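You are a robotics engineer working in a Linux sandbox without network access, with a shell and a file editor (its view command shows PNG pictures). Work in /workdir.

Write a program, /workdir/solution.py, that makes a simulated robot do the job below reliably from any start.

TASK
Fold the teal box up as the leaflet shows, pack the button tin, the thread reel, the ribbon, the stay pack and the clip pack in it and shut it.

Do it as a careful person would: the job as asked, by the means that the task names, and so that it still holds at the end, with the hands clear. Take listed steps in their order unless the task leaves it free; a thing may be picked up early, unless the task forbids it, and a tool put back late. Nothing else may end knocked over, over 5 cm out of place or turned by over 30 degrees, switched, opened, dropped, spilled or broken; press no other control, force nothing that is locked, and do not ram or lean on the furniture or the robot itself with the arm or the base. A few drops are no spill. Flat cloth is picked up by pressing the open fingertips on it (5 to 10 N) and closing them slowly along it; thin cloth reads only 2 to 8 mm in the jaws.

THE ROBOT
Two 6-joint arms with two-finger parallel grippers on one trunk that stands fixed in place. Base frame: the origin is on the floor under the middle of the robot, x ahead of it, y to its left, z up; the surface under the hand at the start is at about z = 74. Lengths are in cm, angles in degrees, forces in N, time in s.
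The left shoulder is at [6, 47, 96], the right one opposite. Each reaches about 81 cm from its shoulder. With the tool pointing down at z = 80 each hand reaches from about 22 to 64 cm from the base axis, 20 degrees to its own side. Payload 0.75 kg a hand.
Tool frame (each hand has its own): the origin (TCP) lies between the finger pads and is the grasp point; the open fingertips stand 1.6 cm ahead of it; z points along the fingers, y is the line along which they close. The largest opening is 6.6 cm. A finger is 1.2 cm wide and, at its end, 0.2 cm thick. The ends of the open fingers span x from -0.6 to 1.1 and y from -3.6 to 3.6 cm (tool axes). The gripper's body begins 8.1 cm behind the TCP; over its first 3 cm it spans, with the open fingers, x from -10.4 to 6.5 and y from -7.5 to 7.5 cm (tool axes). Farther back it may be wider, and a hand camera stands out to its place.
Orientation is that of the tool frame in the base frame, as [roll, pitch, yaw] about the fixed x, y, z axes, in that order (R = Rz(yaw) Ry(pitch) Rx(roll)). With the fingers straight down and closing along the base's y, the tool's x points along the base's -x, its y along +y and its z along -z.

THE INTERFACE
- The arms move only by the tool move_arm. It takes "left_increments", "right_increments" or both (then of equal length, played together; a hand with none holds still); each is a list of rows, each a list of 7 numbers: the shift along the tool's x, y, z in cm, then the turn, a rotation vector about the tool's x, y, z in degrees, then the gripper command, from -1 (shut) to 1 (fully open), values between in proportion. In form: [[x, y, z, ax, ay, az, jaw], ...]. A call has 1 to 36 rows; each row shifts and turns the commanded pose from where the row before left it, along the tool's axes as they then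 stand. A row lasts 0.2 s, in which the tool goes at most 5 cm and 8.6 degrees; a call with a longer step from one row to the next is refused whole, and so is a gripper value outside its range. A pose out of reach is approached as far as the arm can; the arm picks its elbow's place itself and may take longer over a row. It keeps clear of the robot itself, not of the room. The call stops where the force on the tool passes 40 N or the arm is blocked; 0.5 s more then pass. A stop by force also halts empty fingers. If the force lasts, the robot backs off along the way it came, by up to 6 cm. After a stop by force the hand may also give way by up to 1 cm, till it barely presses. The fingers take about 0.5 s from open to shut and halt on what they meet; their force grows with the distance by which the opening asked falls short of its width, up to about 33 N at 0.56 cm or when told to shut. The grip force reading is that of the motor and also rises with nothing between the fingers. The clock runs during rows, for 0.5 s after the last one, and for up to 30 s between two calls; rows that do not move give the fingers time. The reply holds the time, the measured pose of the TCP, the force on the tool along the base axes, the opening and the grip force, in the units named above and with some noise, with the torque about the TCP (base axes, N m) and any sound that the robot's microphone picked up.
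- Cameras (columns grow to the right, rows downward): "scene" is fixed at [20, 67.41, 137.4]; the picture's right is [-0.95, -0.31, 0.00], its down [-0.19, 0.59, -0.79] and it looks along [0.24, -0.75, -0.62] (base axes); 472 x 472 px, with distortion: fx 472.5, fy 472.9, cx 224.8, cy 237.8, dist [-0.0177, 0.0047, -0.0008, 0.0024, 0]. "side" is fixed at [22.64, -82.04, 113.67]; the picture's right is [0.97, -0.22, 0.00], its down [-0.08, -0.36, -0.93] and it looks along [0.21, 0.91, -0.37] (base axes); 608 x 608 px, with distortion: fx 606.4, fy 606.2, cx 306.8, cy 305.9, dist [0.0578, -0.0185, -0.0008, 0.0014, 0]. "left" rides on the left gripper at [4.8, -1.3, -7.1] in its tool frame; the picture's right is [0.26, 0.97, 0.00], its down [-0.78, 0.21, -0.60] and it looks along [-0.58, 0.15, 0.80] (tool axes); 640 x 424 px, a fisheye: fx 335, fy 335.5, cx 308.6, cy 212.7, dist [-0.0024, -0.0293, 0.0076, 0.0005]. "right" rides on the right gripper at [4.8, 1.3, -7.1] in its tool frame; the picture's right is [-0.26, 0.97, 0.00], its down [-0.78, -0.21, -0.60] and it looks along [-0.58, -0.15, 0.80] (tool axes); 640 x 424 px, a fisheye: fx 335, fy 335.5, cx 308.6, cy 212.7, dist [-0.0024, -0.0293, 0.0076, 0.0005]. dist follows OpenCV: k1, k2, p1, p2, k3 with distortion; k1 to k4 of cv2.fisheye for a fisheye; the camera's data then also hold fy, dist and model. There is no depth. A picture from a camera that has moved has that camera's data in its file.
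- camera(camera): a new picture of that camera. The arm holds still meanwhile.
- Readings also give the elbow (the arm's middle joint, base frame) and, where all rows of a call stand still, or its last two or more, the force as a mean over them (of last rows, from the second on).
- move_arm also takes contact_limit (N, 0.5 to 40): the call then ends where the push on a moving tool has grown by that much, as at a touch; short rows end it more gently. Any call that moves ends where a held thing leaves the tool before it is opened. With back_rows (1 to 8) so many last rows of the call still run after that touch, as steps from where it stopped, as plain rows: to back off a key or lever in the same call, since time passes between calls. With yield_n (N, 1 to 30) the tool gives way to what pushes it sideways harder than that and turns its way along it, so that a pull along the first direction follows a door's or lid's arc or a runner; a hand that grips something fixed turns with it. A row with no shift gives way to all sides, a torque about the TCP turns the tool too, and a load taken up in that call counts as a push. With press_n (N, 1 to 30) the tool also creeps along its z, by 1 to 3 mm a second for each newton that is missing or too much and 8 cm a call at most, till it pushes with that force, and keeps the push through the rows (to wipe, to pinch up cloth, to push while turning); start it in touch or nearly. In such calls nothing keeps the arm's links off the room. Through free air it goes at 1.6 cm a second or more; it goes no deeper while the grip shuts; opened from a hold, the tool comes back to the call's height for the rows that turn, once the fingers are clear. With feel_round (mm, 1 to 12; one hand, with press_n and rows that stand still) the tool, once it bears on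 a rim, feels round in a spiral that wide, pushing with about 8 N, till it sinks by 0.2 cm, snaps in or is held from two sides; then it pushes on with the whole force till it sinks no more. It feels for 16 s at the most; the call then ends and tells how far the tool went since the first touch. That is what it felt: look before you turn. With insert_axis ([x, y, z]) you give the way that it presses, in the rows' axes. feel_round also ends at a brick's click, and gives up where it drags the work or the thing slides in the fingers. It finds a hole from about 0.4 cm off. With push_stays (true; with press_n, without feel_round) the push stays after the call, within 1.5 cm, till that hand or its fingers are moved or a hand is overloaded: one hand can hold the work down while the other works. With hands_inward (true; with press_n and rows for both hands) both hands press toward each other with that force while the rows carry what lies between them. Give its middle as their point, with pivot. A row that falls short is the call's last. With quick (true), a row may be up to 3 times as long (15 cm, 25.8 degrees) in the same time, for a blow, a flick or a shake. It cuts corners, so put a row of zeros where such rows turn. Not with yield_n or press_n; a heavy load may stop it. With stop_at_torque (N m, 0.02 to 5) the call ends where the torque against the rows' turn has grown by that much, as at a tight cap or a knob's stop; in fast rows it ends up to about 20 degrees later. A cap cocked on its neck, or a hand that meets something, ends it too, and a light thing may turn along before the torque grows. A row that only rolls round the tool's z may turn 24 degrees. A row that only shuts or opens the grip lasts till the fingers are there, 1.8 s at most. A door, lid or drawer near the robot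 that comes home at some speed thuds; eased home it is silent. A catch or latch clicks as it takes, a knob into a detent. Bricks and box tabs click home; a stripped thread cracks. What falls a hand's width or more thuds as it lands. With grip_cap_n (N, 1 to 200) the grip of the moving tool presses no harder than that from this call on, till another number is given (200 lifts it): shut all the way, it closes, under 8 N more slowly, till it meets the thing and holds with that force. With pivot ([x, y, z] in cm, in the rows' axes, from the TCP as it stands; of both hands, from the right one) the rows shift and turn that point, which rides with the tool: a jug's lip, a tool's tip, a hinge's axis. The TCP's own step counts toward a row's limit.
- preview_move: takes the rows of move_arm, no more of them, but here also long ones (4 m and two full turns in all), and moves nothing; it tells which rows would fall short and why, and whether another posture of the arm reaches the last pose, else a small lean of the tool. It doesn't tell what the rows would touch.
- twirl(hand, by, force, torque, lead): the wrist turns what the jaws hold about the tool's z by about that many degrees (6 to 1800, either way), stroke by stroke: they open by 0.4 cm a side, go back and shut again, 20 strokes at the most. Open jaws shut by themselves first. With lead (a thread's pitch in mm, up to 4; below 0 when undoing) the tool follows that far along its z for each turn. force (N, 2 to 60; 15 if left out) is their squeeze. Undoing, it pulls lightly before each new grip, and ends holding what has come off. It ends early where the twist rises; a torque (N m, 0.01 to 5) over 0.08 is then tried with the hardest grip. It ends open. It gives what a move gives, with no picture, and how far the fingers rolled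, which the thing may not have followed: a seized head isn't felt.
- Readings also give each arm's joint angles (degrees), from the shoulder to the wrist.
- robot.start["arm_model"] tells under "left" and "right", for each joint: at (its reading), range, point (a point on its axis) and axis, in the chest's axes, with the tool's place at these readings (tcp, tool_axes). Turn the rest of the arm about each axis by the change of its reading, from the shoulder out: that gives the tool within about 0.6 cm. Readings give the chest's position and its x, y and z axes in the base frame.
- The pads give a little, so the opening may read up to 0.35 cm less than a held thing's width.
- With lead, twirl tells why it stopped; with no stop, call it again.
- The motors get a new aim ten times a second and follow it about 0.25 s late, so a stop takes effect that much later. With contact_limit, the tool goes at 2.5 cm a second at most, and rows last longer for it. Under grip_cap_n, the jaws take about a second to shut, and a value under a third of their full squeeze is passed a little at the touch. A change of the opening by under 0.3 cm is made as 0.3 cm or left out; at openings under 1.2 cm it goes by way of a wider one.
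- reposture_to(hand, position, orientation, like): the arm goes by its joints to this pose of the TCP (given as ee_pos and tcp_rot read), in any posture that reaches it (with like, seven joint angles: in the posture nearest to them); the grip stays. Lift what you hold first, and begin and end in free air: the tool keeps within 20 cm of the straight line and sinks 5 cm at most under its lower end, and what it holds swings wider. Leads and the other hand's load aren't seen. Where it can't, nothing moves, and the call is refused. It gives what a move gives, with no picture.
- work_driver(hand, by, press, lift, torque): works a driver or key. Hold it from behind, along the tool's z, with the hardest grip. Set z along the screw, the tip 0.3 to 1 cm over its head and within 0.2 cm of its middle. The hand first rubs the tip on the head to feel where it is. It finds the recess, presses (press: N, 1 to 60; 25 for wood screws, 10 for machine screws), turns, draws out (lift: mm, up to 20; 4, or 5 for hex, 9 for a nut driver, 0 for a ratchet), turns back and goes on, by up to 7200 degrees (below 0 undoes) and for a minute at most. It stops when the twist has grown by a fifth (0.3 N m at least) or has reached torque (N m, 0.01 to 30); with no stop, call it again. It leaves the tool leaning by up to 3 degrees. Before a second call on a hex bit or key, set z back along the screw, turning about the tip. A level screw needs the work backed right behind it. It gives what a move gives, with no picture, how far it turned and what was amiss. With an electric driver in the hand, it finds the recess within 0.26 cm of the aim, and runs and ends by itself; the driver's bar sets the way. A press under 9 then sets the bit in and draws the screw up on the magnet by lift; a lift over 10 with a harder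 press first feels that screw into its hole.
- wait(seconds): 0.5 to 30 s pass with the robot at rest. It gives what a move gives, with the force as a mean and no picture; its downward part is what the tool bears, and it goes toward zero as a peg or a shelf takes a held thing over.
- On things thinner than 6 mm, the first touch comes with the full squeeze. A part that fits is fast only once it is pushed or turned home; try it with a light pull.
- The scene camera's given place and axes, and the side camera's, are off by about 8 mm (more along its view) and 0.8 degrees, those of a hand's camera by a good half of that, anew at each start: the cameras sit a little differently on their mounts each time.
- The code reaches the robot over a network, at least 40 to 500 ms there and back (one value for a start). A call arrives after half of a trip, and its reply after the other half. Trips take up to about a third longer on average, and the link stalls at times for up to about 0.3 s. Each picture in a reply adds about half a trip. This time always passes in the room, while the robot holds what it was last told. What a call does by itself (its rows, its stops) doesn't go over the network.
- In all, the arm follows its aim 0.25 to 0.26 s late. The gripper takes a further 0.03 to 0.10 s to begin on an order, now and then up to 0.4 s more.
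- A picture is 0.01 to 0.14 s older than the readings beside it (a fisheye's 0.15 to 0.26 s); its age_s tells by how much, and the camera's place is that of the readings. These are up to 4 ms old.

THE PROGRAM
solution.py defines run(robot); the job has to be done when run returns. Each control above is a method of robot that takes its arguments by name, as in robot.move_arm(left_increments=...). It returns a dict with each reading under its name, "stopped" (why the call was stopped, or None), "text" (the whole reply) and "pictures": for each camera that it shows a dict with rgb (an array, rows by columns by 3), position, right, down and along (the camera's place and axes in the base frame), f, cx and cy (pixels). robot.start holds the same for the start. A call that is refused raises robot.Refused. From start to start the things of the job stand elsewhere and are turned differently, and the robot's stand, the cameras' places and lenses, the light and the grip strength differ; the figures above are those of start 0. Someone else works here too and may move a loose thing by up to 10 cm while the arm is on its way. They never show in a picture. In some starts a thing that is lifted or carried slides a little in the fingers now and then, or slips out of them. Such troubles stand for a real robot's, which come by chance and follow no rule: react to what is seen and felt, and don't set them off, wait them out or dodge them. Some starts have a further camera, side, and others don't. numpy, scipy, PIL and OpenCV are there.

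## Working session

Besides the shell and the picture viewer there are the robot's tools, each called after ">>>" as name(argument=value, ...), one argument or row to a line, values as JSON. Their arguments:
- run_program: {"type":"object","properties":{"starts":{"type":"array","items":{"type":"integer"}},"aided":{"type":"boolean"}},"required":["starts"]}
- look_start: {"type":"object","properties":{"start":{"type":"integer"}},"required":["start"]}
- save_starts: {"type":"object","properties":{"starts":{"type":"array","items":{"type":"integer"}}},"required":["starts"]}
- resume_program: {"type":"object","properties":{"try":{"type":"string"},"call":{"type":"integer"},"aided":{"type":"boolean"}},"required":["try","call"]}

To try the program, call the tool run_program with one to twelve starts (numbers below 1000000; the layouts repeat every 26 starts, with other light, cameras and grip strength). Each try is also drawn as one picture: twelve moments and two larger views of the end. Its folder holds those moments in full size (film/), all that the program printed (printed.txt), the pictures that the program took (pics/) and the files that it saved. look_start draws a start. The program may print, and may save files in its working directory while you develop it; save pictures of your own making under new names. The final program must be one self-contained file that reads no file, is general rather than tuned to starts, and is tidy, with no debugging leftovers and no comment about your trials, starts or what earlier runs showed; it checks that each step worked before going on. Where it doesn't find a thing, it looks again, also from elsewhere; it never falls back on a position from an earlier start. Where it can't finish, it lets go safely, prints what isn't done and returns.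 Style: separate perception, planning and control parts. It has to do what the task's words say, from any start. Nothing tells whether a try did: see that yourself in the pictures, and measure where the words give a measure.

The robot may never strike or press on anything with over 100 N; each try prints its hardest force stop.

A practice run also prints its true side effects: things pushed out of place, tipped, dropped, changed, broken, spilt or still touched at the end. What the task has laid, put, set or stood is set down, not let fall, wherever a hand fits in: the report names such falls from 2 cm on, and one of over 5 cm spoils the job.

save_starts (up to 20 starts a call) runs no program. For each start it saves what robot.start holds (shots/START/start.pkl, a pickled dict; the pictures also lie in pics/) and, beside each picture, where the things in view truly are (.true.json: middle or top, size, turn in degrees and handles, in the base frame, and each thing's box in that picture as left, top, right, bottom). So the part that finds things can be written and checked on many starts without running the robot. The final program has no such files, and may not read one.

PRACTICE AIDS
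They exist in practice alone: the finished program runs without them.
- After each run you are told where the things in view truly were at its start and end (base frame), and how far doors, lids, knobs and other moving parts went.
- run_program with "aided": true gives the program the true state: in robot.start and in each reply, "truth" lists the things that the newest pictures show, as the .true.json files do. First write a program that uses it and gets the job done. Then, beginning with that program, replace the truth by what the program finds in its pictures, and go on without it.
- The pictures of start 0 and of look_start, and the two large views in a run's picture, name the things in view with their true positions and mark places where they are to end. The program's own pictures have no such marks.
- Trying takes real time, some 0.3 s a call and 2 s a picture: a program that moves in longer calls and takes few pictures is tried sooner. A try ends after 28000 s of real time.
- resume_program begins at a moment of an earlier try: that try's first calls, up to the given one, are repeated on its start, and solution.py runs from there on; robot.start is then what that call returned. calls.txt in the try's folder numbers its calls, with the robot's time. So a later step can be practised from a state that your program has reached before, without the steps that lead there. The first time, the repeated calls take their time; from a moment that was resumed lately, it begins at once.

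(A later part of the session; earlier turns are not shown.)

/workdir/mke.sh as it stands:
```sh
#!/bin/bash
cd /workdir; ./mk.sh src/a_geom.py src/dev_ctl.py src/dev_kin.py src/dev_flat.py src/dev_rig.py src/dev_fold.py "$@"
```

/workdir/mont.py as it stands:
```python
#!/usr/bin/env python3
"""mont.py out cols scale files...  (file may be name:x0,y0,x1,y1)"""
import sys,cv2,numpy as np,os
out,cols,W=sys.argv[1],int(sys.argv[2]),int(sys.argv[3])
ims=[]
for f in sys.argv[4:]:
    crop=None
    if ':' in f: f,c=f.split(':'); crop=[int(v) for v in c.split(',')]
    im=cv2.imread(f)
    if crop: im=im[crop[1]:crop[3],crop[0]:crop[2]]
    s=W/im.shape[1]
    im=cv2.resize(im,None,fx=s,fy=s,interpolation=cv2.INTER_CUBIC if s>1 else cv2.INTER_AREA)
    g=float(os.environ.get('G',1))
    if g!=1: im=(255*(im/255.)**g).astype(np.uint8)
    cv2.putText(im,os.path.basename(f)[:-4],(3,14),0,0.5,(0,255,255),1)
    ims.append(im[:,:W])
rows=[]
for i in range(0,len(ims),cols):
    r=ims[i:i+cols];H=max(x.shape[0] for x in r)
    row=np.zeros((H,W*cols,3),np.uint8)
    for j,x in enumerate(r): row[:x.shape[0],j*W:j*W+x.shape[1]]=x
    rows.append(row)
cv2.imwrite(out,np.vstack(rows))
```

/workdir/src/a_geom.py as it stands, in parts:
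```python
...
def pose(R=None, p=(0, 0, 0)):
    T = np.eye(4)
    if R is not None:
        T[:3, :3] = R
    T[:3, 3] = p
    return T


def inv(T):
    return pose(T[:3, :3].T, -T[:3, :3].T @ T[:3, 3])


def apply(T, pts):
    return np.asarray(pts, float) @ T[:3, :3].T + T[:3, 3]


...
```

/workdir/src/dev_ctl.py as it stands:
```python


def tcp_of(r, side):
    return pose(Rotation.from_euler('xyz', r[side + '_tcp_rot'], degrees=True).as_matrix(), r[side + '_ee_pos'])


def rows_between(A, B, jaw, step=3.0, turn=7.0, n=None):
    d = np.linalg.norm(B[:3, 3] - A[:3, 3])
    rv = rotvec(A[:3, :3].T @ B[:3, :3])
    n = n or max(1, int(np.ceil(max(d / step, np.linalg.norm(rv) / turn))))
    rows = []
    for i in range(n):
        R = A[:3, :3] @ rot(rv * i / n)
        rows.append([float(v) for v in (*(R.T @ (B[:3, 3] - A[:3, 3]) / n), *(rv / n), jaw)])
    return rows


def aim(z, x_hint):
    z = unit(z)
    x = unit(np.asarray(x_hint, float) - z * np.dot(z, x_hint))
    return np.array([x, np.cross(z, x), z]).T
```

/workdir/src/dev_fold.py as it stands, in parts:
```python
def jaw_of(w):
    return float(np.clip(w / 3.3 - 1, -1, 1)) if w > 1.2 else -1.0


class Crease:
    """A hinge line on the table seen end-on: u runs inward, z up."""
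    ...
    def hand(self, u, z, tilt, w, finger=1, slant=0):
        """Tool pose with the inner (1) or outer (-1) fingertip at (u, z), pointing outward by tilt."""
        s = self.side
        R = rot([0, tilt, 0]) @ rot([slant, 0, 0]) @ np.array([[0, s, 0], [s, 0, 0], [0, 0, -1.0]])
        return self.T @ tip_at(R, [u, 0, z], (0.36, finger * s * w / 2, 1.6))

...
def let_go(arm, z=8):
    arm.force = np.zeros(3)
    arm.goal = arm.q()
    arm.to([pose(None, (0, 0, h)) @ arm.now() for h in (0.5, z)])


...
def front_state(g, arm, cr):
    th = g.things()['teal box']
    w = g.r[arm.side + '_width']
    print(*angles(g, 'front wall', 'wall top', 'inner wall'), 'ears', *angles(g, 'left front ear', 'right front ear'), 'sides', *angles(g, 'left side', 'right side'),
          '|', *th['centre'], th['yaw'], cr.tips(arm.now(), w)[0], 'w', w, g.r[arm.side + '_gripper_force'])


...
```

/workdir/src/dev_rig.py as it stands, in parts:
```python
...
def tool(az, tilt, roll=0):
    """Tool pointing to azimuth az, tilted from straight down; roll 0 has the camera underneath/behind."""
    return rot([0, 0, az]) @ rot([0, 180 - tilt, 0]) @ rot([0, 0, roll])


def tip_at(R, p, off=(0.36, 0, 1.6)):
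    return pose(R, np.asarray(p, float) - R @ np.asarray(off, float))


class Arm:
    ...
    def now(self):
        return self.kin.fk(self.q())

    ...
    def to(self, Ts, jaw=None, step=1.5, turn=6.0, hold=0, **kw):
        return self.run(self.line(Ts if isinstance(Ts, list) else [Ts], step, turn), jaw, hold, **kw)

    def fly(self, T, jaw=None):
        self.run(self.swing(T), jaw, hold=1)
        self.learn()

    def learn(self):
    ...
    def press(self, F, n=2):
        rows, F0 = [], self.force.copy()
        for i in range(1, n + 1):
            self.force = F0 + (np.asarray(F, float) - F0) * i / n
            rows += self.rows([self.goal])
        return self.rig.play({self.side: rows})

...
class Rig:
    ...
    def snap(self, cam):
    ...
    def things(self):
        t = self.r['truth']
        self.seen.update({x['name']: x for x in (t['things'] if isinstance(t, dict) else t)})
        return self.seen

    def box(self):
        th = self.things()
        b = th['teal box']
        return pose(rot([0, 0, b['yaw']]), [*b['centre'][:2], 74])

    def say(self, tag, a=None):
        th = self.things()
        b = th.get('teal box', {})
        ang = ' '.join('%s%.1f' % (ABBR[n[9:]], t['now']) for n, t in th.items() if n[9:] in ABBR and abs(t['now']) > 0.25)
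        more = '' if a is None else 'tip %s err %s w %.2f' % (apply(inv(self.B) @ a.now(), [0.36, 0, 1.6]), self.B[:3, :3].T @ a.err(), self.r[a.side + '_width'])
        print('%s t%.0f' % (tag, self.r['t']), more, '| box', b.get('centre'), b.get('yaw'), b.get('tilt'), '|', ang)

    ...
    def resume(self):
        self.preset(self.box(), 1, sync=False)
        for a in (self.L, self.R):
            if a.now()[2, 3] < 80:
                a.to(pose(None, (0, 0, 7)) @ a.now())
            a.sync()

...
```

>>> resume_program(
  try="038_start1",
  call=159,
  aided=true,
)

```text
start 1: the program ran to its end; ended at 393 s after 21 calls; force stops 1, the hardest at 46 N; side effects: trim box lid is still touched; picture: runs/039_start1/film.png
truly, at the start (base frame, cm): teal box middle [39.9, 4.3, 74.1], turned -2.0 degrees; button tin middle [37.5, -25.6, 75.9], turned -111.0 degrees; teal box inside top [39.9, 4.5, 74.3], turned -2.0 degrees; thread reel middle [34.4, -33.7, 76.3], turned -111.0 degrees; ribbon middle [45.5, -28.7, 75.7], turned -111.0 degrees; stay pack middle [42.6, -36.6, 75.8], turned -21.0 degrees; clip pack middle [52.6, -33.8, 75.9], turned -111.0 degrees; teal box left front ear middle [27.6, -5.4, 74.1], turned to -0.0 degrees (shut 90.0, open 0.0); teal box left side middle [28.0, 4.7, 74.1], turned to 0.0 degrees (shut 90.0, open 0.0); teal box front wall middle [39.5, -5.6, 74.1], turned to -0.0 degrees (shut 90.0, open 0.0); teal box wall top middle [39.4, -8.2, 74.1], turned to -0.0 degrees (shut 90.0, open 0.0); teal box inner wall middle [39.3, -10.7, 74.1], turned to 0.0 degrees (shut 90.0, open 0.0); teal box left back ear middle [28.3, 14.6, 74.1], turned to 0.0 degrees (shut 90.0, open 0.0); trim board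 middle [44.0, -32.6, 74.4], turned -111.0 degrees; teal box back wall middle [40.2, 14.2, 74.1], turned to -0.0 degrees (shut 90.0, open 0.0); teal box right front ear middle [51.4, -6.3, 74.1], turned to -0.0 degrees (shut 90.0, open 0.0)
truly, at the end (base frame, cm): teal box middle [38.7, 7.0, 74.2], turned -20.0 degrees; button tin middle [37.5, -25.6, 75.9], turned -111.0 degrees; teal box inside top [38.8, 7.1, 74.3], turned -20.0 degrees; thread reel middle [34.4, -33.7, 76.3], turned -111.0 degrees; ribbon middle [45.5, -28.7, 75.7], turned -111.0 degrees; stay pack middle [42.6, -36.6, 75.8], turned -21.0 degrees; clip pack middle [52.6, -33.8, 75.9], turned -111.0 degrees; teal box lid middle [45.4, 25.1, 74.1], turned to 0.0 degrees (shut 90.0, open 0.0); teal box wall top middle [36.2, 0.1, 78.8], turned to 70.0 degrees (shut 90.0, open 0.0); teal box back wall middle [42.2, 16.3, 74.1], turned to -0.0 degrees (shut 90.0, open 0.0); teal box inner wall middle [36.3, 0.4, 76.7], turned to 107.9 degrees (shut 90.0, open 0.0); teal box front wall middle [36.1, -0.2, 76.4], turned to 89.7 degrees (shut 90.0, open 0.0); teal box right front ear middle [42.6, -2.3, 76.4], turned to 89.6 degrees (shut 90.0, open 0.0); teal box left front ear middle [29.8, 2.4, 76.4], turned to 89.6 degrees (shut 90.0, open 0.0); teal box left back ear middle [34.7, 16.5, 76.4], turned to 84.0 degrees (shut 90.0, open 0.0); teal box right back ear middle [48.0, 11.6, 76.4], turned to 84.6 degrees (shut 90.0, open 0.0)
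truly, parts that move: teal box left front ear turns from 90 (shut) to 0 (open) degrees: -0 at the start, -0 to 104.6 on the way, 89.6 at the end; teal box left side turns from 90 (shut) to 0 (open) degrees: 0 at the start, 0 to 87 on the way, 85.4 at the end; teal box front wall turns from 90 (shut) to 0 (open) degrees: -0 at the start, -0.1 to 91.6 on the way, 89.7 at the end; teal box wall top turns from 90 (shut) to 0 (open) degrees: -0 at the start, -0.1 to 96.9 on the way, 70 at the end; teal box inner wall turns from 90 (shut) to 0 (open) degrees: 0 at the start, 0 to 108.6 on the way, 107.9 at the end; teal box left back ear turns from 90 (shut) to 0 (open) degrees: 0 at the start, 0 to 84.2 on the way, 84 at the end; teal box back wall turns from 90 (shut) to 0 (open) degrees: -0 at the start, -1 to 2.4 on the way, -0 at the end; teal box right front ear turns from 90 (shut) to 0 (open) degrees: -0 at the start, -6.5 to 155.4 on the way, 89.6 at the end
[0.8  8.13] 85.8 5.3 22.6 ears 89.0 88.9 sides 85.4 84.5 | 38.7 6.9 74.5 -20.0 [0.89 8.44] w 6.53 0.0
[2.75 6.94] 91.6 19.9 35.0 ears 104.6 102.2 sides 85.4 84.5 | 38.7 6.9 74.1 -20.0 [2.5  6.92] w 6.5 0.0
[3.39 5.13] 90.8 52.8 35.7 ears 95.3 96.1 sides 85.4 84.5 | 38.7 6.9 74.1 -20.0 [3.28 5.32] w 6.6 0.5
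[3.02 3.72] 90.7 62.2 45.4 ears 95.4 95.4 sides 85.4 84.5 | 38.7 6.9 74.1 -20.0 [3.24 4.39] w 6.6 0.5
88.4 96.9 54.4 ears 89.5 89.5 sides 85.4 84.5 | 38.7 6.9 74.1 -20.0 [3.   0.65] w 3.3 1.6
88.6 96.3 62.2 ears 89.5 89.5 sides 85.4 84.5 | 38.7 6.9 74.2 -20.0 [2.56 0.63] w 2.51 3.3
88.5 80.5 86.0 ears 89.5 89.5 sides 85.4 84.5 | 38.7 6.9 74.3 -20.0 [1.97 0.92] w 1.88 13.7
89.9 71.6 108.6 ears 89.6 89.6 sides 85.4 84.5 | 38.7 7.0 74.2 -20.0 [0.97 0.72] w 0.82 25.5
89.7 70.0 108.0 ears 89.6 89.6 sides 85.4 84.5 | 38.7 7.0 74.2 -20.0 [2.45 8.  ] w 4.03 0.2
```

```bash
cd /workdir; tail -3 runs/039_start1/calls.txt; cat > exp/e18.py <<'EOF'

def work(g):
    L, R = g.L, g.R
    print([k for k in g.r if k not in ('pictures',)])
    g.resume()
    cr = Crease(g.box(), (0, -7.66), (0, 1), 9.4, 1)
    at = lambda z: g.box() @ tip_at(tool(90, 15, 0), [0, -7.1, z])
    R.fly(at(8), -1)
    R.to(at(5.6), step=0.6); R.learn()
    R.to(at(4.9), step=0.3)
    for F in (5, 10, 15, 20, 25):
        R.press([0, 0, -F])
        print(F, apply(inv(g.box()) @ R.now(), [0.36, 0, 1.6]), end=' ')
        front_state(g, R, cr)
    let_go(R, 4)
    front_state(g, R, cr)
    print(g.r['text'][:900])
    g.snap('right')
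EOF
./mke.sh exp/e18.py
```

```text
178 391.8 s move_arm
179 392.0 s camera
180 392.4 s camera
```

>>> resume_program(
  try="039_start1",
  call=180,
  aided=true,
)

```text
start 1: the program ran to its end; ended at 411 s after 13 calls; force stops 0; side effects: none; picture: runs/040_start1/film.png
truly, at the start (base frame, cm): teal box middle [39.9, 4.3, 74.1], turned -2.0 degrees; button tin middle [37.5, -25.6, 75.9], turned -111.0 degrees; teal box inside top [39.9, 4.5, 74.3], turned -2.0 degrees; thread reel middle [34.4, -33.7, 76.3], turned -111.0 degrees; ribbon middle [45.5, -28.7, 75.7], turned -111.0 degrees; stay pack middle [42.6, -36.6, 75.8], turned -21.0 degrees; clip pack middle [52.6, -33.8, 75.9], turned -111.0 degrees; teal box left front ear middle [27.6, -5.4, 74.1], turned to -0.0 degrees (shut 90.0, open 0.0); teal box left side middle [28.0, 4.7, 74.1], turned to 0.0 degrees (shut 90.0, open 0.0); teal box front wall middle [39.5, -5.6, 74.1], turned to -0.0 degrees (shut 90.0, open 0.0); teal box wall top middle [39.4, -8.2, 74.1], turned to -0.0 degrees (shut 90.0, open 0.0); teal box inner wall middle [39.3, -10.7, 74.1], turned to 0.0 degrees (shut 90.0, open 0.0); teal box left back ear middle [28.3, 14.6, 74.1], turned to 0.0 degrees (shut 90.0, open 0.0); trim board middle [44.0, -32.6, 74.4], turned -111.0 degrees; teal box back wall middle [40.2, 14.2, 74.1], turned to -0.0 degrees (shut 90.0, open 0.0); teal box right front ear middle [51.4, -6.3, 74.1], turned to -0.0 degrees (shut 90.0, open 0.0)
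truly, at the end (base frame, cm): teal box middle [38.5, 7.2, 74.2], turned -20.0 degrees; button tin middle [37.5, -25.6, 75.9], turned -111.0 degrees; teal box inside top [38.5, 7.3, 74.3], turned -20.0 degrees; thread reel middle [34.4, -33.7, 76.3], turned -111.0 degrees; ribbon middle [45.5, -28.7, 75.7], turned -111.0 degrees; stay pack middle [42.6, -36.6, 75.8], turned -21.0 degrees; clip pack middle [52.6, -33.8, 75.9], turned -111.0 degrees; teal box wall top middle [36.0, 0.2, 78.8], turned to 70.4 degrees (shut 90.0, open 0.0); teal box inner wall middle [36.1, 0.6, 76.7], turned to 106.9 degrees (shut 90.0, open 0.0); teal box front wall middle [35.9, -0.1, 76.4], turned to 89.6 degrees (shut 90.0, open 0.0); teal box lid middle [45.1, 25.3, 74.1], turned to 0.3 degrees (shut 90.0, open 0.0); teal box back wall middle [41.9, 16.5, 74.2], turned to -0.4 degrees (shut 90.0, open 0.0); teal box right front ear middle [42.4, -2.1, 76.5], turned to 89.6 degrees (shut 90.0, open 0.0); teal box left front ear middle [29.5, 2.6, 76.5], turned to 89.6 degrees (shut 90.0, open 0.0); teal box left back ear middle [34.3, 16.7, 76.5], turned to 84.0 degrees (shut 90.0, open 0.0); teal box left lid wing middle [34.9, 29.3, 74.2], turned to 0.1 degrees (shut 90.0, open 0.0)
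truly, parts that move: teal box left front ear turns from 90 (shut) to 0 (open) degrees: -0 at the start, -0 to 104.6 on the way, 89.6 at the end; teal box left side turns from 90 (shut) to 0 (open) degrees: 0 at the start, 0 to 85.4 on the way, 85.4 at the end; teal box front wall turns from 90 (shut) to 0 (open) degrees: -0 at the start, -0 to 91.6 on the way, 89.6 at the end; teal box wall top turns from 90 (shut) to 0 (open) degrees: -0 at the start, -0 to 96.9 on the way, 70.4 at the end; teal box inner wall turns from 90 (shut) to 0 (open) degrees: 0 at the start, 0 to 108.6 on the way, 106.9 at the end; teal box left back ear turns from 90 (shut) to 0 (open) degrees: 0 at the start, 0 to 84 on the way, 84 at the end; teal box back wall turns from 90 (shut) to 0 (open) degrees: -0 at the start, -0.4 to 2.4 on the way, -0.4 at the end; teal box right front ear turns from 90 (shut) to 0 (open) degrees: -0 at the start, -0 to 102.2 on the way, 89.6 at the end
['stopped', 'text', 't', 'left_ee_pos', 'left_tcp_rot', 'left_ft_force', 'left_torque', 'left_width', 'left_gripper_force', 'left_joint angles', 'left_elbow', 'right_ee_pos', 'right_tcp_rot', 'right_ft_force', 'right_torque', 'right_width', 'right_gripper_force', 'right_joint angles', 'right_elbow', 'chest position', 'chest axes', 'stops so far', 'taken', 'truth', 'arm_model']
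5 [ 0.12 -7.08  5.09] 89.8 70.1 107.6 ears 89.6 89.6 sides None None | 38.5 7.2 74.1 -20.0 [0.58 5.09] w 0.0 19.7
10 [ 0.11 -7.08  5.09] 89.7 70.3 107.3 ears 89.6 89.6 sides None None | 38.5 7.2 74.1 -20.0 [0.58 5.09] w 0.0 19.9
15 [ 0.11 -7.09  5.09] 89.6 70.4 107.1 ears 89.6 89.6 sides None None | 38.5 7.2 74.2 -20.0 [0.57 5.09] w 0.0 19.8
20 [ 0.1  -7.1   5.09] 89.6 70.6 106.9 ears 89.6 89.6 sides None None | 38.5 7.2 74.2 -20.0 [0.56 5.09] w 0.0 19.2
25 [ 0.11 -7.1   5.09] 89.5 70.8 106.6 ears 89.6 89.6 sides None None | 38.5 7.2 74.2 -20.0 [0.56 5.09] w 0.0 19.0
89.6 70.4 106.9 ears 89.6 89.6 sides None None | 38.5 7.2 74.2 -20.0 [0.52 8.99] w 0.0 20.0
t: 410.9
left_ee_pos: [43.18, 21.87, 81.39]
left_tcp_rot: [-177.1, 27.5, 92.9]
left_ft_force: [1.2, -1.2, 3.7]
left_torque: [-0.02, 0.03, 0.02]
left_width: 0.0
left_gripper_force: 21.8
left_joint angles: [22.8, 27.7, 0.0, 105.9, 39.3, 43.7, -93.4]
left_elbow: [23.69, 39.49, 119.81]
right_ee_pos: [36.11, 0.25, 84.56]
right_tcp_rot: [-178.4, 14.0, -107.5]
right_ft_force: [1.2, 1.4, -6.4]
right_torque: [0.25, -0.08, -0.07]
right_width: 0.0
right_gripper_force: 20.0
right_joint angles: [56.7, 39.1, 0.0, 73.6, 2.8, 53.5, -17.1]
right_elbow: [18.89, -27.3, 115.49]
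right joints allow a turn about the tool's z of: [190.0, -150.0]
chest position: [-0.01, -0.01, 96.0]
chest axes: [[1.0, 0.0, 0.0], [0.0, 1.0, 0.0], [0.0, 0.0, 1.0]]
stops so far: 1, the hardest at 46 N
```

```bash
cd /workdir; cat > exp/e18.py <<'EOF'

def work(g):
    L, R = g.L, g.R
    g.resume()
    print(g.r['taken'])
    cr = Crease(g.box(), (0, -7.66), (0, 1), 9.4, 1)
    at = lambda z: cr.hand(0.33, z, 0, 0)
    R.fly(at(8), jaw_of(3))
    R.to(at(1.6), step=1.2); R.learn()
    R.to(at(1.6), -1, hold=1, grip_cap_n=200)
    front_state(g, R, cr)
    for F in (6, 12, 18, 24):
        R.press([0, 0, -F])
        front_state(g, R, cr)
    R.press([0, 0, 0])
    R.to(at(1.7), jaw_of(3), hold=1)
    front_state(g, R, cr)
    R.to(at(8))
    front_state(g, R, cr)
    R.fly(g.box() @ tip_at(tool(-60, 25, 0), [4, -3, 3]) if 0 else cr.hand(2.5, 6, 20, 0), 1)
    g.snap('right')
EOF
./mke.sh exp/e18.py
```

```text
(no output)
```

>>> resume_program(
  try="039_start1",
  call=180,
  aided=true,
)

```text
start 1: the program ran to its end; ended at 396 s after 3 calls; force stops 0; side effects: none; picture: runs/041_start1/film.png
truly, at the start (base frame, cm): teal box middle [39.9, 4.3, 74.1], turned -2.0 degrees; button tin middle [37.5, -25.6, 75.9], turned -111.0 degrees; teal box inside top [39.9, 4.5, 74.3], turned -2.0 degrees; thread reel middle [34.4, -33.7, 76.3], turned -111.0 degrees; ribbon middle [45.5, -28.7, 75.7], turned -111.0 degrees; stay pack middle [42.6, -36.6, 75.8], turned -21.0 degrees; clip pack middle [52.6, -33.8, 75.9], turned -111.0 degrees; teal box left front ear middle [27.6, -5.4, 74.1], turned to -0.0 degrees (shut 90.0, open 0.0); teal box left side middle [28.0, 4.7, 74.1], turned to 0.0 degrees (shut 90.0, open 0.0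); teal box front wall middle [39.5, -5.6, 74.1], turned to -0.0 degrees (shut 90.0, open 0.0); teal box wall top middle [39.4, -8.2, 74.1], turned to -0.0 degrees (shut 90.0, open 0.0); teal box inner wall middle [39.3, -10.7, 74.1], turned to 0.0 degrees (shut 90.0, open 0.0); teal box left back ear middle [28.3, 14.6, 74.1], turned to 0.0 degrees (shut 90.0, open 0.0); trim board middle [44.0, -32.6, 74.4], turned -111.0 degrees; teal box back wall middle [40.2, 14.2, 74.1], turned to -0.0 degrees (shut 90.0, open 0.0); teal box right front ear middle [51.4, -6.3, 74.1], turned to -0.0 degrees (shut 90.0, open 0.0)
truly, at the end (base frame, cm): teal box middle [38.5, 7.2, 74.2], turned -20.0 degrees; button tin middle [37.5, -25.6, 75.9], turned -111.0 degrees; teal box inside top [38.5, 7.3, 74.3], turned -20.0 degrees; thread reel middle [34.4, -33.7, 76.3], turned -111.0 degrees; ribbon middle [45.5, -28.7, 75.7], turned -111.0 degrees; stay pack middle [42.6, -36.6, 75.8], turned -21.0 degrees; clip pack middle [52.6, -33.8, 75.9], turned -111.0 degrees; teal box wall top middle [36.0, 0.3, 78.8], turned to 70.0 degrees (shut 90.0, open 0.0); teal box inner wall middle [36.1, 0.6, 76.7], turned to 107.8 degrees (shut 90.0, open 0.0); teal box front wall middle [35.9, 0.0, 76.4], turned to 89.7 degrees (shut 90.0, open 0.0); teal box lid middle [45.1, 25.3, 74.1], turned to 0.0 degrees (shut 90.0, open 0.0); teal box back wall middle [41.9, 16.5, 74.2], turned to -0.0 degrees (shut 90.0, open 0.0); teal box right front ear middle [42.4, -2.0, 76.4], turned to 89.6 degrees (shut 90.0, open 0.0); teal box left back ear middle [34.4, 16.7, 76.4], turned to 84.0 degrees (shut 90.0, open 0.0); teal box right back ear middle [47.8, 11.9, 76.4], turned to 84.6 degrees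 (shut 90.0, open 0.0); teal box left lid wing middle [34.9, 29.3, 74.2], turned to 0.1 degrees (shut 90.0, open 0.0)
truly, parts that move: teal box left front ear turns from 90 (shut) to 0 (open) degrees: -0 at the start, -0 to -0 on the way, -0 at the end; teal box left side turns from 90 (shut) to 0 (open) degrees: 0 at the start, 0 to 0 on the way, 0 at the end; teal box front wall turns from 90 (shut) to 0 (open) degrees: -0 at the start, -0 to 89.7 on the way, 89.7 at the end; teal box wall top turns from 90 (shut) to 0 (open) degrees: -0 at the start, -0 to 70 on the way, 70 at the end; teal box inner wall turns from 90 (shut) to 0 (open) degrees: 0 at the start, 0 to 107.9 on the way, 107.8 at the end; teal box left back ear turns from 90 (shut) to 0 (open) degrees: 0 at the start, 0 to 84 on the way, 84 at the end; teal box back wall turns from 90 (shut) to 0 (open) degrees: -0 at the start, -0 to -0 on the way, -0 at the end; teal box right front ear turns from 90 (shut) to 0 (open) degrees: -0 at the start, -0 to 89.6 on the way, 89.6 at the end
Traceback (most recent call last):
  File "solution.py", line 516, in run
    work(g)
    ~~~~^^^
  File "solution.py", line 846, in work
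    print(g.r['taken'])
          ~~~^^^^^^^^^
KeyError: 'taken'
```

```bash
cd /workdir; sed -i "s/    print(g.r\['taken'\])//" exp/e18.py; ./mke.sh exp/e18.py
```

```text
(no output)
```

>>> resume_program(
  try="039_start1",
  call=180,
  aided=true,
)

```text
start 1: the program ran to its end; ended at 409 s after 13 calls; force stops 0; side effects: none; picture: runs/042_start1/film.png
truly, at the start (base frame, cm): teal box middle [39.9, 4.3, 74.1], turned -2.0 degrees; button tin middle [37.5, -25.6, 75.9], turned -111.0 degrees; teal box inside top [39.9, 4.5, 74.3], turned -2.0 degrees; thread reel middle [34.4, -33.7, 76.3], turned -111.0 degrees; ribbon middle [45.5, -28.7, 75.7], turned -111.0 degrees; stay pack middle [42.6, -36.6, 75.8], turned -21.0 degrees; clip pack middle [52.6, -33.8, 75.9], turned -111.0 degrees; teal box left front ear middle [27.6, -5.4, 74.1], turned to -0.0 degrees (shut 90.0, open 0.0); teal box left side middle [28.0, 4.7, 74.1], turned to 0.0 degrees (shut 90.0, open 0.0); teal box front wall middle [39.5, -5.6, 74.1], turned to -0.0 degrees (shut 90.0, open 0.0); teal box wall top middle [39.4, -8.2, 74.1], turned to -0.0 degrees (shut 90.0, open 0.0); teal box inner wall middle [39.3, -10.7, 74.1], turned to 0.0 degrees (shut 90.0, open 0.0); teal box left back ear middle [28.3, 14.6, 74.1], turned to 0.0 degrees (shut 90.0, open 0.0); trim board middle [44.0, -32.6, 74.4], turned -111.0 degrees; teal box back wall middle [40.2, 14.2, 74.1], turned to -0.0 degrees (shut 90.0, open 0.0); teal box right front ear middle [51.4, -6.3, 74.1], turned to -0.0 degrees (shut 90.0, open 0.0)
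truly, at the end (base frame, cm): teal box middle [38.4, 6.9, 74.2], turned -20.0 degrees; button tin middle [37.5, -25.6, 75.9], turned -111.0 degrees; teal box inside top [38.4, 7.1, 74.3], turned -20.0 degrees; thread reel middle [34.4, -33.7, 76.3], turned -111.0 degrees; ribbon middle [45.5, -28.7, 75.7], turned -111.0 degrees; stay pack middle [42.6, -36.6, 75.8], turned -21.0 degrees; clip pack middle [52.6, -33.8, 75.9], turned -111.0 degrees; teal box wall top middle [35.9, 0.0, 78.8], turned to 70.0 degrees (shut 90.0, open 0.0); teal box inner wall middle [36.0, 0.4, 76.7], turned to 108.0 degrees (shut 90.0, open 0.0); teal box front wall middle [35.8, -0.3, 76.4], turned to 89.7 degrees (shut 90.0, open 0.0); teal box lid middle [44.9, 25.1, 74.1], turned to 0.1 degrees (shut 90.0, open 0.0); teal box back wall middle [41.7, 16.3, 74.2], turned to -0.1 degrees (shut 90.0, open 0.0); teal box right front ear middle [42.3, -2.3, 76.4], turned to 89.6 degrees (shut 90.0, open 0.0); teal box left back ear middle [34.2, 16.5, 76.4], turned to 84.0 degrees (shut 90.0, open 0.0); teal box right back ear middle [47.6, 11.6, 76.4], turned to 84.5 degrees (shut 90.0, open 0.0); teal box left lid wing middle [34.8, 29.1, 74.2], turned to 0.1 degrees (shut 90.0, open 0.0)
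truly, parts that move: teal box left front ear turns from 90 (shut) to 0 (open) degrees: -0 at the start, -0 to -0 on the way, -0 at the end; teal box left side turns from 90 (shut) to 0 (open) degrees: 0 at the start, 0 to 89.8 on the way, 89.8 at the end; teal box front wall turns from 90 (shut) to 0 (open) degrees: -0 at the start, -0 to 90 on the way, 89.7 at the end; teal box wall top turns from 90 (shut) to 0 (open) degrees: -0 at the start, -0 to 71.2 on the way, 70 at the end; teal box inner wall turns from 90 (shut) to 0 (open) degrees: 0 at the start, 0 to 109.9 on the way, 108 at the end; teal box left back ear turns from 90 (shut) to 0 (open) degrees: 0 at the start, 0 to 84 on the way, 84 at the end; teal box back wall turns from 90 (shut) to 0 (open) degrees: -0 at the start, -0.4 to -0 on the way, -0.1 at the end; teal box right front ear turns from 90 (shut) to 0 (open) degrees: -0 at the start, -0 to 89.6 on the way, 89.6 at the end
90.0 70.2 109.9 ears None 89.6 sides None 89.6 | 38.4 7.0 74.2 -20.0 [0.71 1.34] w 0.82 27.0
90.0 70.3 109.8 ears None 89.6 sides None 89.6 | 38.4 7.0 74.2 -20.0 [0.71 1.34] w 0.82 27.3
90.0 70.4 109.8 ears None 89.6 sides None 89.6 | 38.4 7.0 74.2 -20.0 [0.7  1.34] w 0.82 27.1
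90.0 70.4 109.7 ears None 89.6 sides None 89.6 | 38.4 7.0 74.2 -20.0 [0.69 1.35] w 0.82 26.9
89.9 70.8 109.3 ears None 89.6 sides None 89.6 | 38.4 7.0 74.2 -20.0 [0.68 1.35] w 0.82 27.1
89.7 70.0 108.0 ears None 89.6 sides 89.8 89.6 | 38.4 6.9 74.2 -20.0 [1.72 1.37] w 3.04 0.1
89.7 70.0 108.0 ears None 89.6 sides 89.8 89.6 | 38.4 6.9 74.2 -20.0 [1.88 7.8 ] w 3.04 0.1
.py", line 516, in run
    work(g)
    ~~~~^^^
  File "solution.py", line 861, in work
    R.fly(g.box() @ tip_at(tool(-60, 25, 0), [4, -3, 3]) if 0 else cr.hand(2.5, 6, 20, 0), 1)
    ~~~~~^^^^^^^^^^^^^^^^^^^^^^^^^^^^^^^^^^^^^^^^^^^^^^^^^^^^^^^^^^^^^^^^^^^^^^^^^^^^^^^^^^^^
  File "solution.py", line 354, in fly
    self.run(self.swing(T), jaw, hold=1)
             ~~~~~~~~~~^^^
  File "solution.py", line 318, in swing
    qs = [self.goal + (q1 - self.goal) * i / n for i in range(n + 1)]
                       ~~~^~~~~~~~~~~
TypeError: unsupported operand type(s) for -: 'NoneType' and 'float'
```

```bash
cd /workdir; ls runs/040_start1/pics runs/042_start1/film; G=0.7 ./mont.py v/a.png 2 800 $(ls runs/040_start1/pics/*right.png | tail -1) $(ls runs/039_start1/pics/*right.png | tail -1) $(ls runs/039_start1/pics/*scene.png | tail -1):180,200,360,340  $(ls runs/042_start1/film/*.png | tail -1)
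```

```text
runs/040_start1/pics:
226_right.json
226_right.png
240_right.json
240_right.png

runs/042_start1/film:
00_392s.png
01_392s.png
02_392s.png
03_392s.png
04_392s.png
05_392s.png
06_409s.png
07_409s.png
08_409s.png
09_409s.png
10_409s.png
11_409s.png
```

View /workdir/v/a.png

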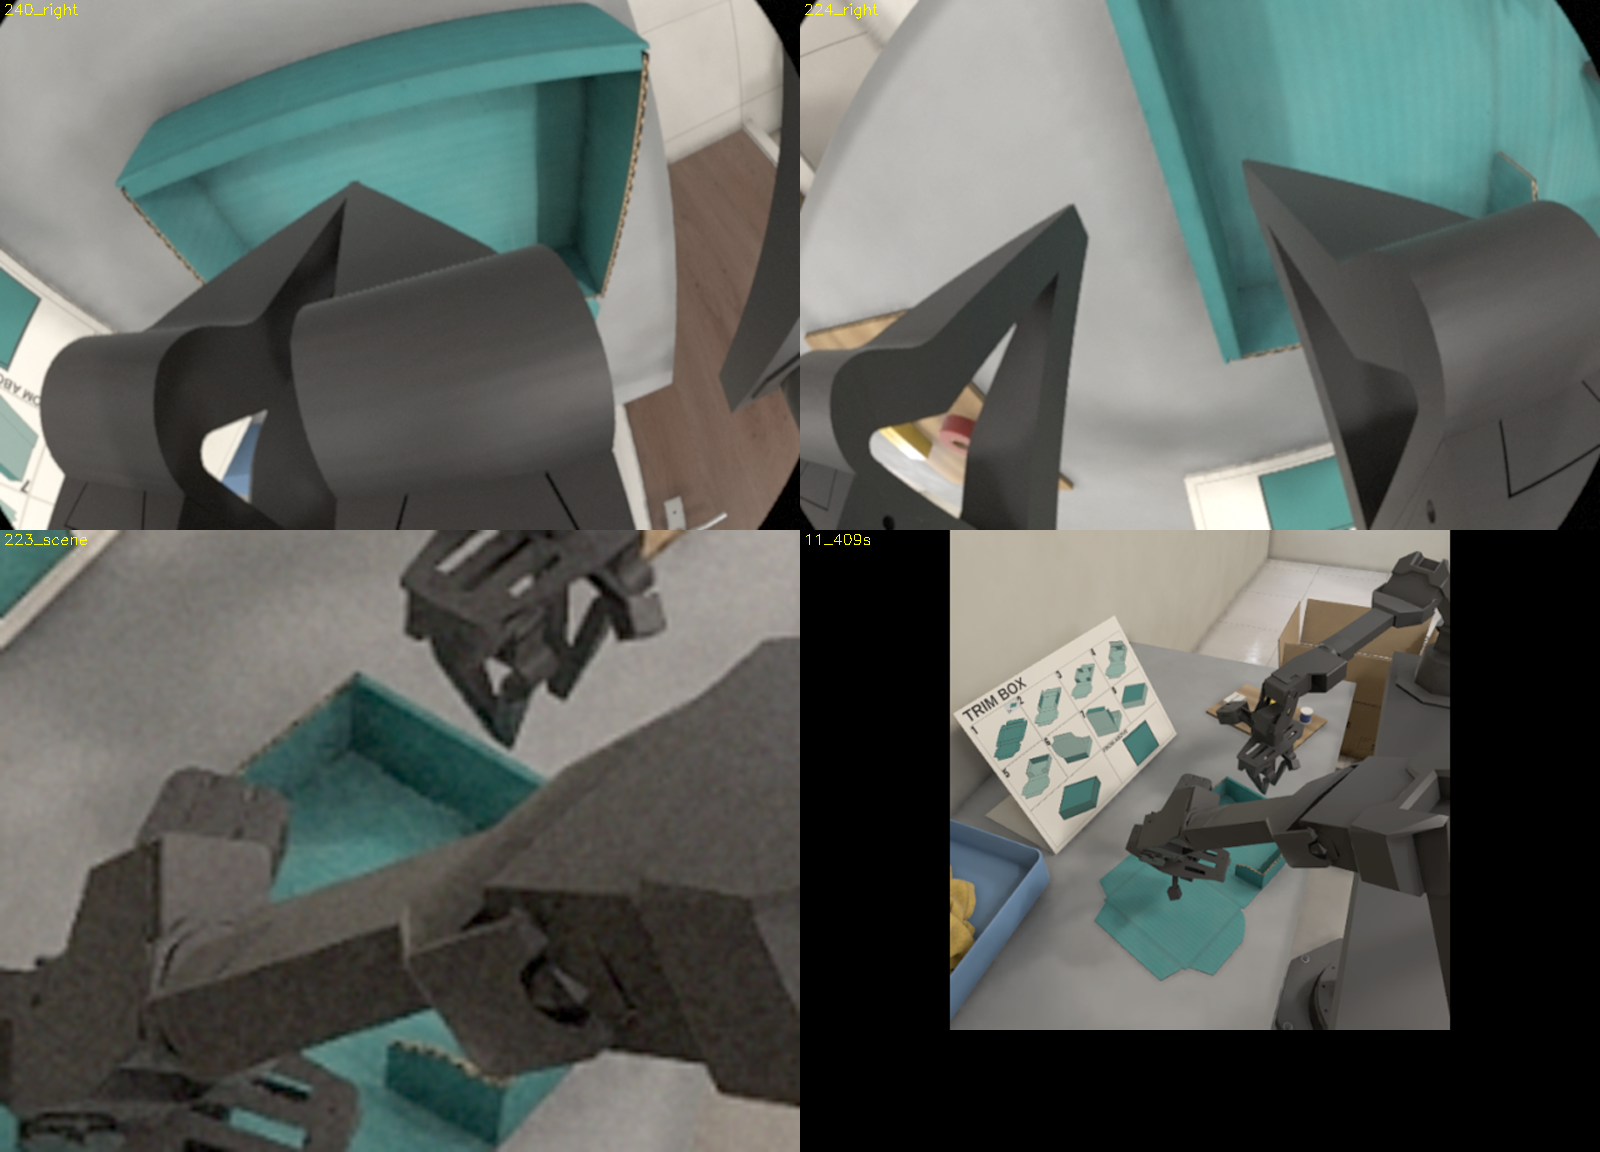

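```bash
cd /workdir; grep -h -i -E "click|thud|sound|heard" runs/*/printed.txt | head; cat > exp/e18.py <<'EOF'

def work(g):
    L, R = g.L, g.R
    g.resume()
    R.fly(pose(tool(50, 25, 0), [30, -22, 92]), 1)
    B = g.box()
    for x, tilt in ((3, 48), (-5, 48)):
        L.fly(B @ tip_at(tool(-90, tilt, 0), [x, -9.0, 6.3]), 1)
        g.snap('left')
    g.say('')
    print([(k, v) for k, v in g.r.items() if k in ('taken', 'stops so far')])
    for n, t in g.things().items():
        if 'inner wall' in n or 'wall top' in n or n == 'teal box': print(t)
EOF
./mke.sh exp/e18.py
```

```text
(no output)
```

>>> resume_program(
  try="039_start1",
  call=180,
  aided=true,
)

```text
start 1: the program ran to its end; ended at 405 s after 8 calls; force stops 0; side effects: none; picture: runs/043_start1/film.png
truly, at the start (base frame, cm): teal box middle [39.9, 4.3, 74.1], turned -2.0 degrees; button tin middle [37.5, -25.6, 75.9], turned -111.0 degrees; teal box inside top [39.9, 4.5, 74.3], turned -2.0 degrees; thread reel middle [34.4, -33.7, 76.3], turned -111.0 degrees; ribbon middle [45.5, -28.7, 75.7], turned -111.0 degrees; stay pack middle [42.6, -36.6, 75.8], turned -21.0 degrees; clip pack middle [52.6, -33.8, 75.9], turned -111.0 degrees; teal box left front ear middle [27.6, -5.4, 74.1], turned to -0.0 degrees (shut 90.0, open 0.0); teal box left side middle [28.0, 4.7, 74.1], turned to 0.0 degrees (shut 90.0, open 0.0); teal box front wall middle [39.5, -5.6, 74.1], turned to -0.0 degrees (shut 90.0, open 0.0); teal box wall top middle [39.4, -8.2, 74.1], turned to -0.0 degrees (shut 90.0, open 0.0); teal box inner wall middle [39.3, -10.7, 74.1], turned to 0.0 degrees (shut 90.0, open 0.0); teal box left back ear middle [28.3, 14.6, 74.1], turned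 to 0.0 degrees (shut 90.0, open 0.0); trim board middle [44.0, -32.6, 74.4], turned -111.0 degrees; teal box back wall middle [40.2, 14.2, 74.1], turned to -0.0 degrees (shut 90.0, open 0.0); teal box right front ear middle [51.4, -6.3, 74.1], turned to -0.0 degrees (shut 90.0, open 0.0)
truly, at the end (base frame, cm): teal box middle [38.5, 7.2, 74.2], turned -20.0 degrees; button tin middle [37.5, -25.6, 75.9], turned -111.0 degrees; teal box inside top [38.5, 7.3, 74.3], turned -20.0 degrees; thread reel middle [34.4, -33.7, 76.3], turned -111.0 degrees; ribbon middle [45.5, -28.7, 75.7], turned -111.0 degrees; stay pack middle [42.6, -36.6, 75.8], turned -21.0 degrees; clip pack middle [52.6, -33.8, 75.9], turned -111.0 degrees; teal box left front ear middle [29.6, 2.6, 76.4], turned to 89.6 degrees (shut 90.0, open 0.0); teal box wall top middle [36.0, 0.3, 78.8], turned to 70.0 degrees (shut 90.0, open 0.0); teal box inner wall middle [36.1, 0.6, 76.7], turned to 107.8 degrees (shut 90.0, open 0.0); teal box front wall middle [35.9, 0.0, 76.4], turned to 89.7 degrees (shut 90.0, open 0.0); teal box left side middle [29.4, 10.5, 76.4], turned to 89.8 degrees (shut 90.0, open 0.0); teal box left back ear middle [34.4, 16.7, 76.4], turned to 84.0 degrees (shut 90.0, open 0.0); teal box right side middle [47.6, 3.9, 76.4], turned to 89.6 degrees (shut 90.0, open 0.0); teal box back wall middle [41.9, 16.5, 74.2], turned to -0.0 degrees (shut 90.0, open 0.0); teal box right back ear middle [47.8, 11.9, 76.4], turned to 84.6 degrees (shut 90.0, open 0.0)
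truly, parts that move: teal box left front ear turns from 90 (shut) to 0 (open) degrees: -0 at the start, -0 to 89.6 on the way, 89.6 at the end; teal box left side turns from 90 (shut) to 0 (open) degrees: 0 at the start, 0 to 89.8 on the way, 89.8 at the end; teal box front wall turns from 90 (shut) to 0 (open) degrees: -0 at the start, -0 to 89.7 on the way, 89.7 at the end; teal box wall top turns from 90 (shut) to 0 (open) degrees: -0 at the start, -0 to 70 on the way, 70 at the end; teal box inner wall turns from 90 (shut) to 0 (open) degrees: 0 at the start, 0 to 107.9 on the way, 107.8 at the end; teal box left back ear turns from 90 (shut) to 0 (open) degrees: 0 at the start, 0 to 84 on the way, 84 at the end; teal box back wall turns from 90 (shut) to 0 (open) degrees: -0 at the start, -0 to -0 on the way, -0 at the end; teal box right front ear turns from 90 (shut) to 0 (open) degrees: -0 at the start, -0 to 89.6 on the way, 89.6 at the end
 t404  | box [38.5, 7.2, 74.2] -20.0 0 | WT70.0 IW107.8 FW89.7 RFE89.6 LBE84.0 RBE84.6 LS89.8 RS89.6 LFE89.6
[('stops so far', '1, the hardest at 46 N')]
{'name': 'teal box', 'centre': [38.5, 7.2, 74.2], 'size': [19.3, 15.3, 0.3], 'yaw': -20.0, 'tilt': 0, 'foot_top_z': [74.0, 74.3]}
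{'name': 'teal box wall top', 'centre': [36.0, 0.3, 78.8], 'moves': 'turns', 'axis': [-0.94, 0.34, 0.0], 'pivot': [35.9, -0.1, 78.7], 'now': 70.0, 'shut_open': [90.0, 0.0]}
{'name': 'teal box inner wall', 'centre': [36.1, 0.6, 76.7], 'handles': [[36.1, 0.7, 75.3]], 'moves': 'turns', 'axis': [-0.94, 0.34, 0.0], 'pivot': [36.1, 0.5, 78.9], 'now': 107.8, 'shut_open': [90.0, 0.0]}
```

```bash
cd /workdir; G=0.55 ./mont.py v/a.png 1 1280 $(ls runs/043_start1/pics/*left.png | tail -2 | sed 's/$/:100,0,560,260/')
```

```text
(no output)
```

View /workdir/v/a.png

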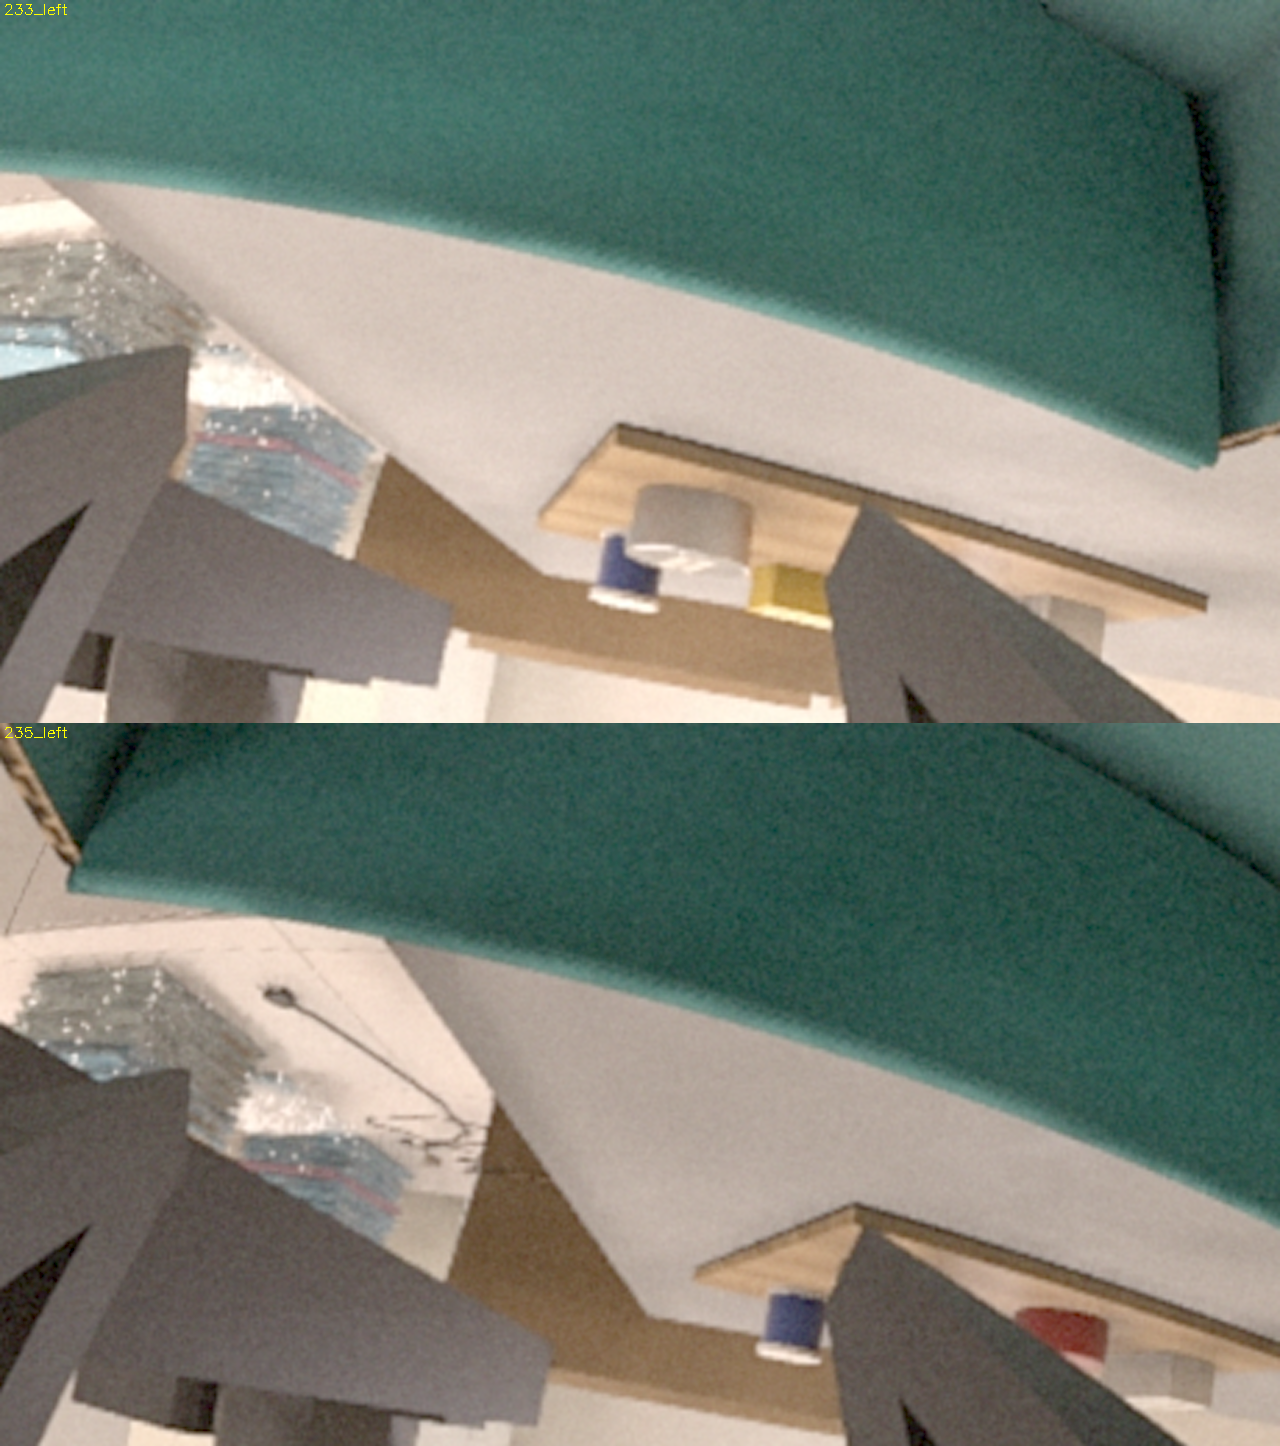

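```bash
cd /workdir; sed -i 's/\[x, -9.0, 6.3\]/[x, -3.0, 2.2]/; s/for x, tilt in ((3, 48), (-5, 48)):/for x, tilt in ((3, 40), (-3, 40)):/' exp/e18.py; python3 - <<'EOF'
s=open('/workdir/exp/e18.py').read()
s=s.replace("    for x, tilt in","    L.fly(B @ tip_at(tool(-90, 40, 0), [3, -3, 8]), 1)\n    for x, tilt in").split("    g.say")[0]
open('/workdir/exp/e18.py','w').write(s)
EOF
./mke.sh exp/e18.py
```

```text
(no output)
```

>>> resume_program(
  try="039_start1",
  call=180,
  aided=true,
)

```text
start 1: the program ran to its end; ended at 406 s after 9 calls; force stops 0; side effects: none; picture: runs/044_start1/film.png
truly, at the start (base frame, cm): teal box middle [39.9, 4.3, 74.1], turned -2.0 degrees; button tin middle [37.5, -25.6, 75.9], turned -111.0 degrees; teal box inside top [39.9, 4.5, 74.3], turned -2.0 degrees; thread reel middle [34.4, -33.7, 76.3], turned -111.0 degrees; ribbon middle [45.5, -28.7, 75.7], turned -111.0 degrees; stay pack middle [42.6, -36.6, 75.8], turned -21.0 degrees; clip pack middle [52.6, -33.8, 75.9], turned -111.0 degrees; teal box left front ear middle [27.6, -5.4, 74.1], turned to -0.0 degrees (shut 90.0, open 0.0); teal box left side middle [28.0, 4.7, 74.1], turned to 0.0 degrees (shut 90.0, open 0.0); teal box front wall middle [39.5, -5.6, 74.1], turned to -0.0 degrees (shut 90.0, open 0.0); teal box wall top middle [39.4, -8.2, 74.1], turned to -0.0 degrees (shut 90.0, open 0.0); teal box inner wall middle [39.3, -10.7, 74.1], turned to 0.0 degrees (shut 90.0, open 0.0); teal box left back ear middle [28.3, 14.6, 74.1], turned to 0.0 degrees (shut 90.0, open 0.0); trim board middle [44.0, -32.6, 74.4], turned -111.0 degrees; teal box back wall middle [40.2, 14.2, 74.1], turned to -0.0 degrees (shut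 90.0, open 0.0); teal box right front ear middle [51.4, -6.3, 74.1], turned to -0.0 degrees (shut 90.0, open 0.0)
truly, at the end (base frame, cm): teal box middle [38.5, 7.2, 74.2], turned -20.0 degrees; button tin middle [37.5, -25.6, 75.9], turned -111.0 degrees; teal box inside top [38.5, 7.3, 74.3], turned -20.0 degrees; thread reel middle [34.4, -33.7, 76.3], turned -111.0 degrees; ribbon middle [45.5, -28.7, 75.7], turned -111.0 degrees; stay pack middle [42.6, -36.6, 75.8], turned -21.0 degrees; clip pack middle [52.6, -33.8, 75.9], turned -111.0 degrees; teal box inner wall middle [36.1, 0.6, 76.7], turned to 107.8 degrees (shut 90.0, open 0.0); teal box wall top middle [36.0, 0.3, 78.8], turned to 70.0 degrees (shut 90.0, open 0.0); teal box front wall middle [35.9, 0.0, 76.4], turned to 89.7 degrees (shut 90.0, open 0.0); teal box left side middle [29.4, 10.5, 76.4], turned to 89.8 degrees (shut 90.0, open 0.0); teal box left back ear middle [34.4, 16.7, 76.4], turned to 84.0 degrees (shut 90.0, open 0.0); teal box right side middle [47.6, 3.9, 76.4], turned to 89.6 degrees (shut 90.0, open 0.0); teal box back wall middle [41.9, 16.5, 74.2], turned to -0.0 degrees (shut 90.0, open 0.0); teal box right back ear middle [47.8, 11.9, 76.4], turned to 84.6 degrees (shut 90.0, open 0.0); teal box lid middle [45.1, 25.3, 74.1], turned to 0.0 degrees (shut 90.0, open 0.0)
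truly, parts that move: teal box left front ear turns from 90 (shut) to 0 (open) degrees: -0 at the start, -0 to -0 on the way, -0 at the end; teal box left side turns from 90 (shut) to 0 (open) degrees: 0 at the start, 0 to 89.8 on the way, 89.8 at the end; teal box front wall turns from 90 (shut) to 0 (open) degrees: -0 at the start, -0 to 89.7 on the way, 89.7 at the end; teal box wall top turns from 90 (shut) to 0 (open) degrees: -0 at the start, -0 to 70 on the way, 70 at the end; teal box inner wall turns from 90 (shut) to 0 (open) degrees: 0 at the start, 0 to 107.9 on the way, 107.8 at the end; teal box left back ear turns from 90 (shut) to 0 (open) degrees: 0 at the start, 0 to 84 on the way, 84 at the end; teal box back wall turns from 90 (shut) to 0 (open) degrees: -0 at the start, -0 to -0 on the way, -0 at the end; teal box right front ear turns from 90 (shut) to 0 (open) degrees: -0 at the start, -0 to 89.6 on the way, 89.6 at the end
```

```bash
cd /workdir; G=0.55 ./mont.py v/a.png 1 1200 $(ls runs/044_start1/pics/*left.png | tail -2 | sed 's/$/:130,30,530,230/')
```

```text
(no output)
```

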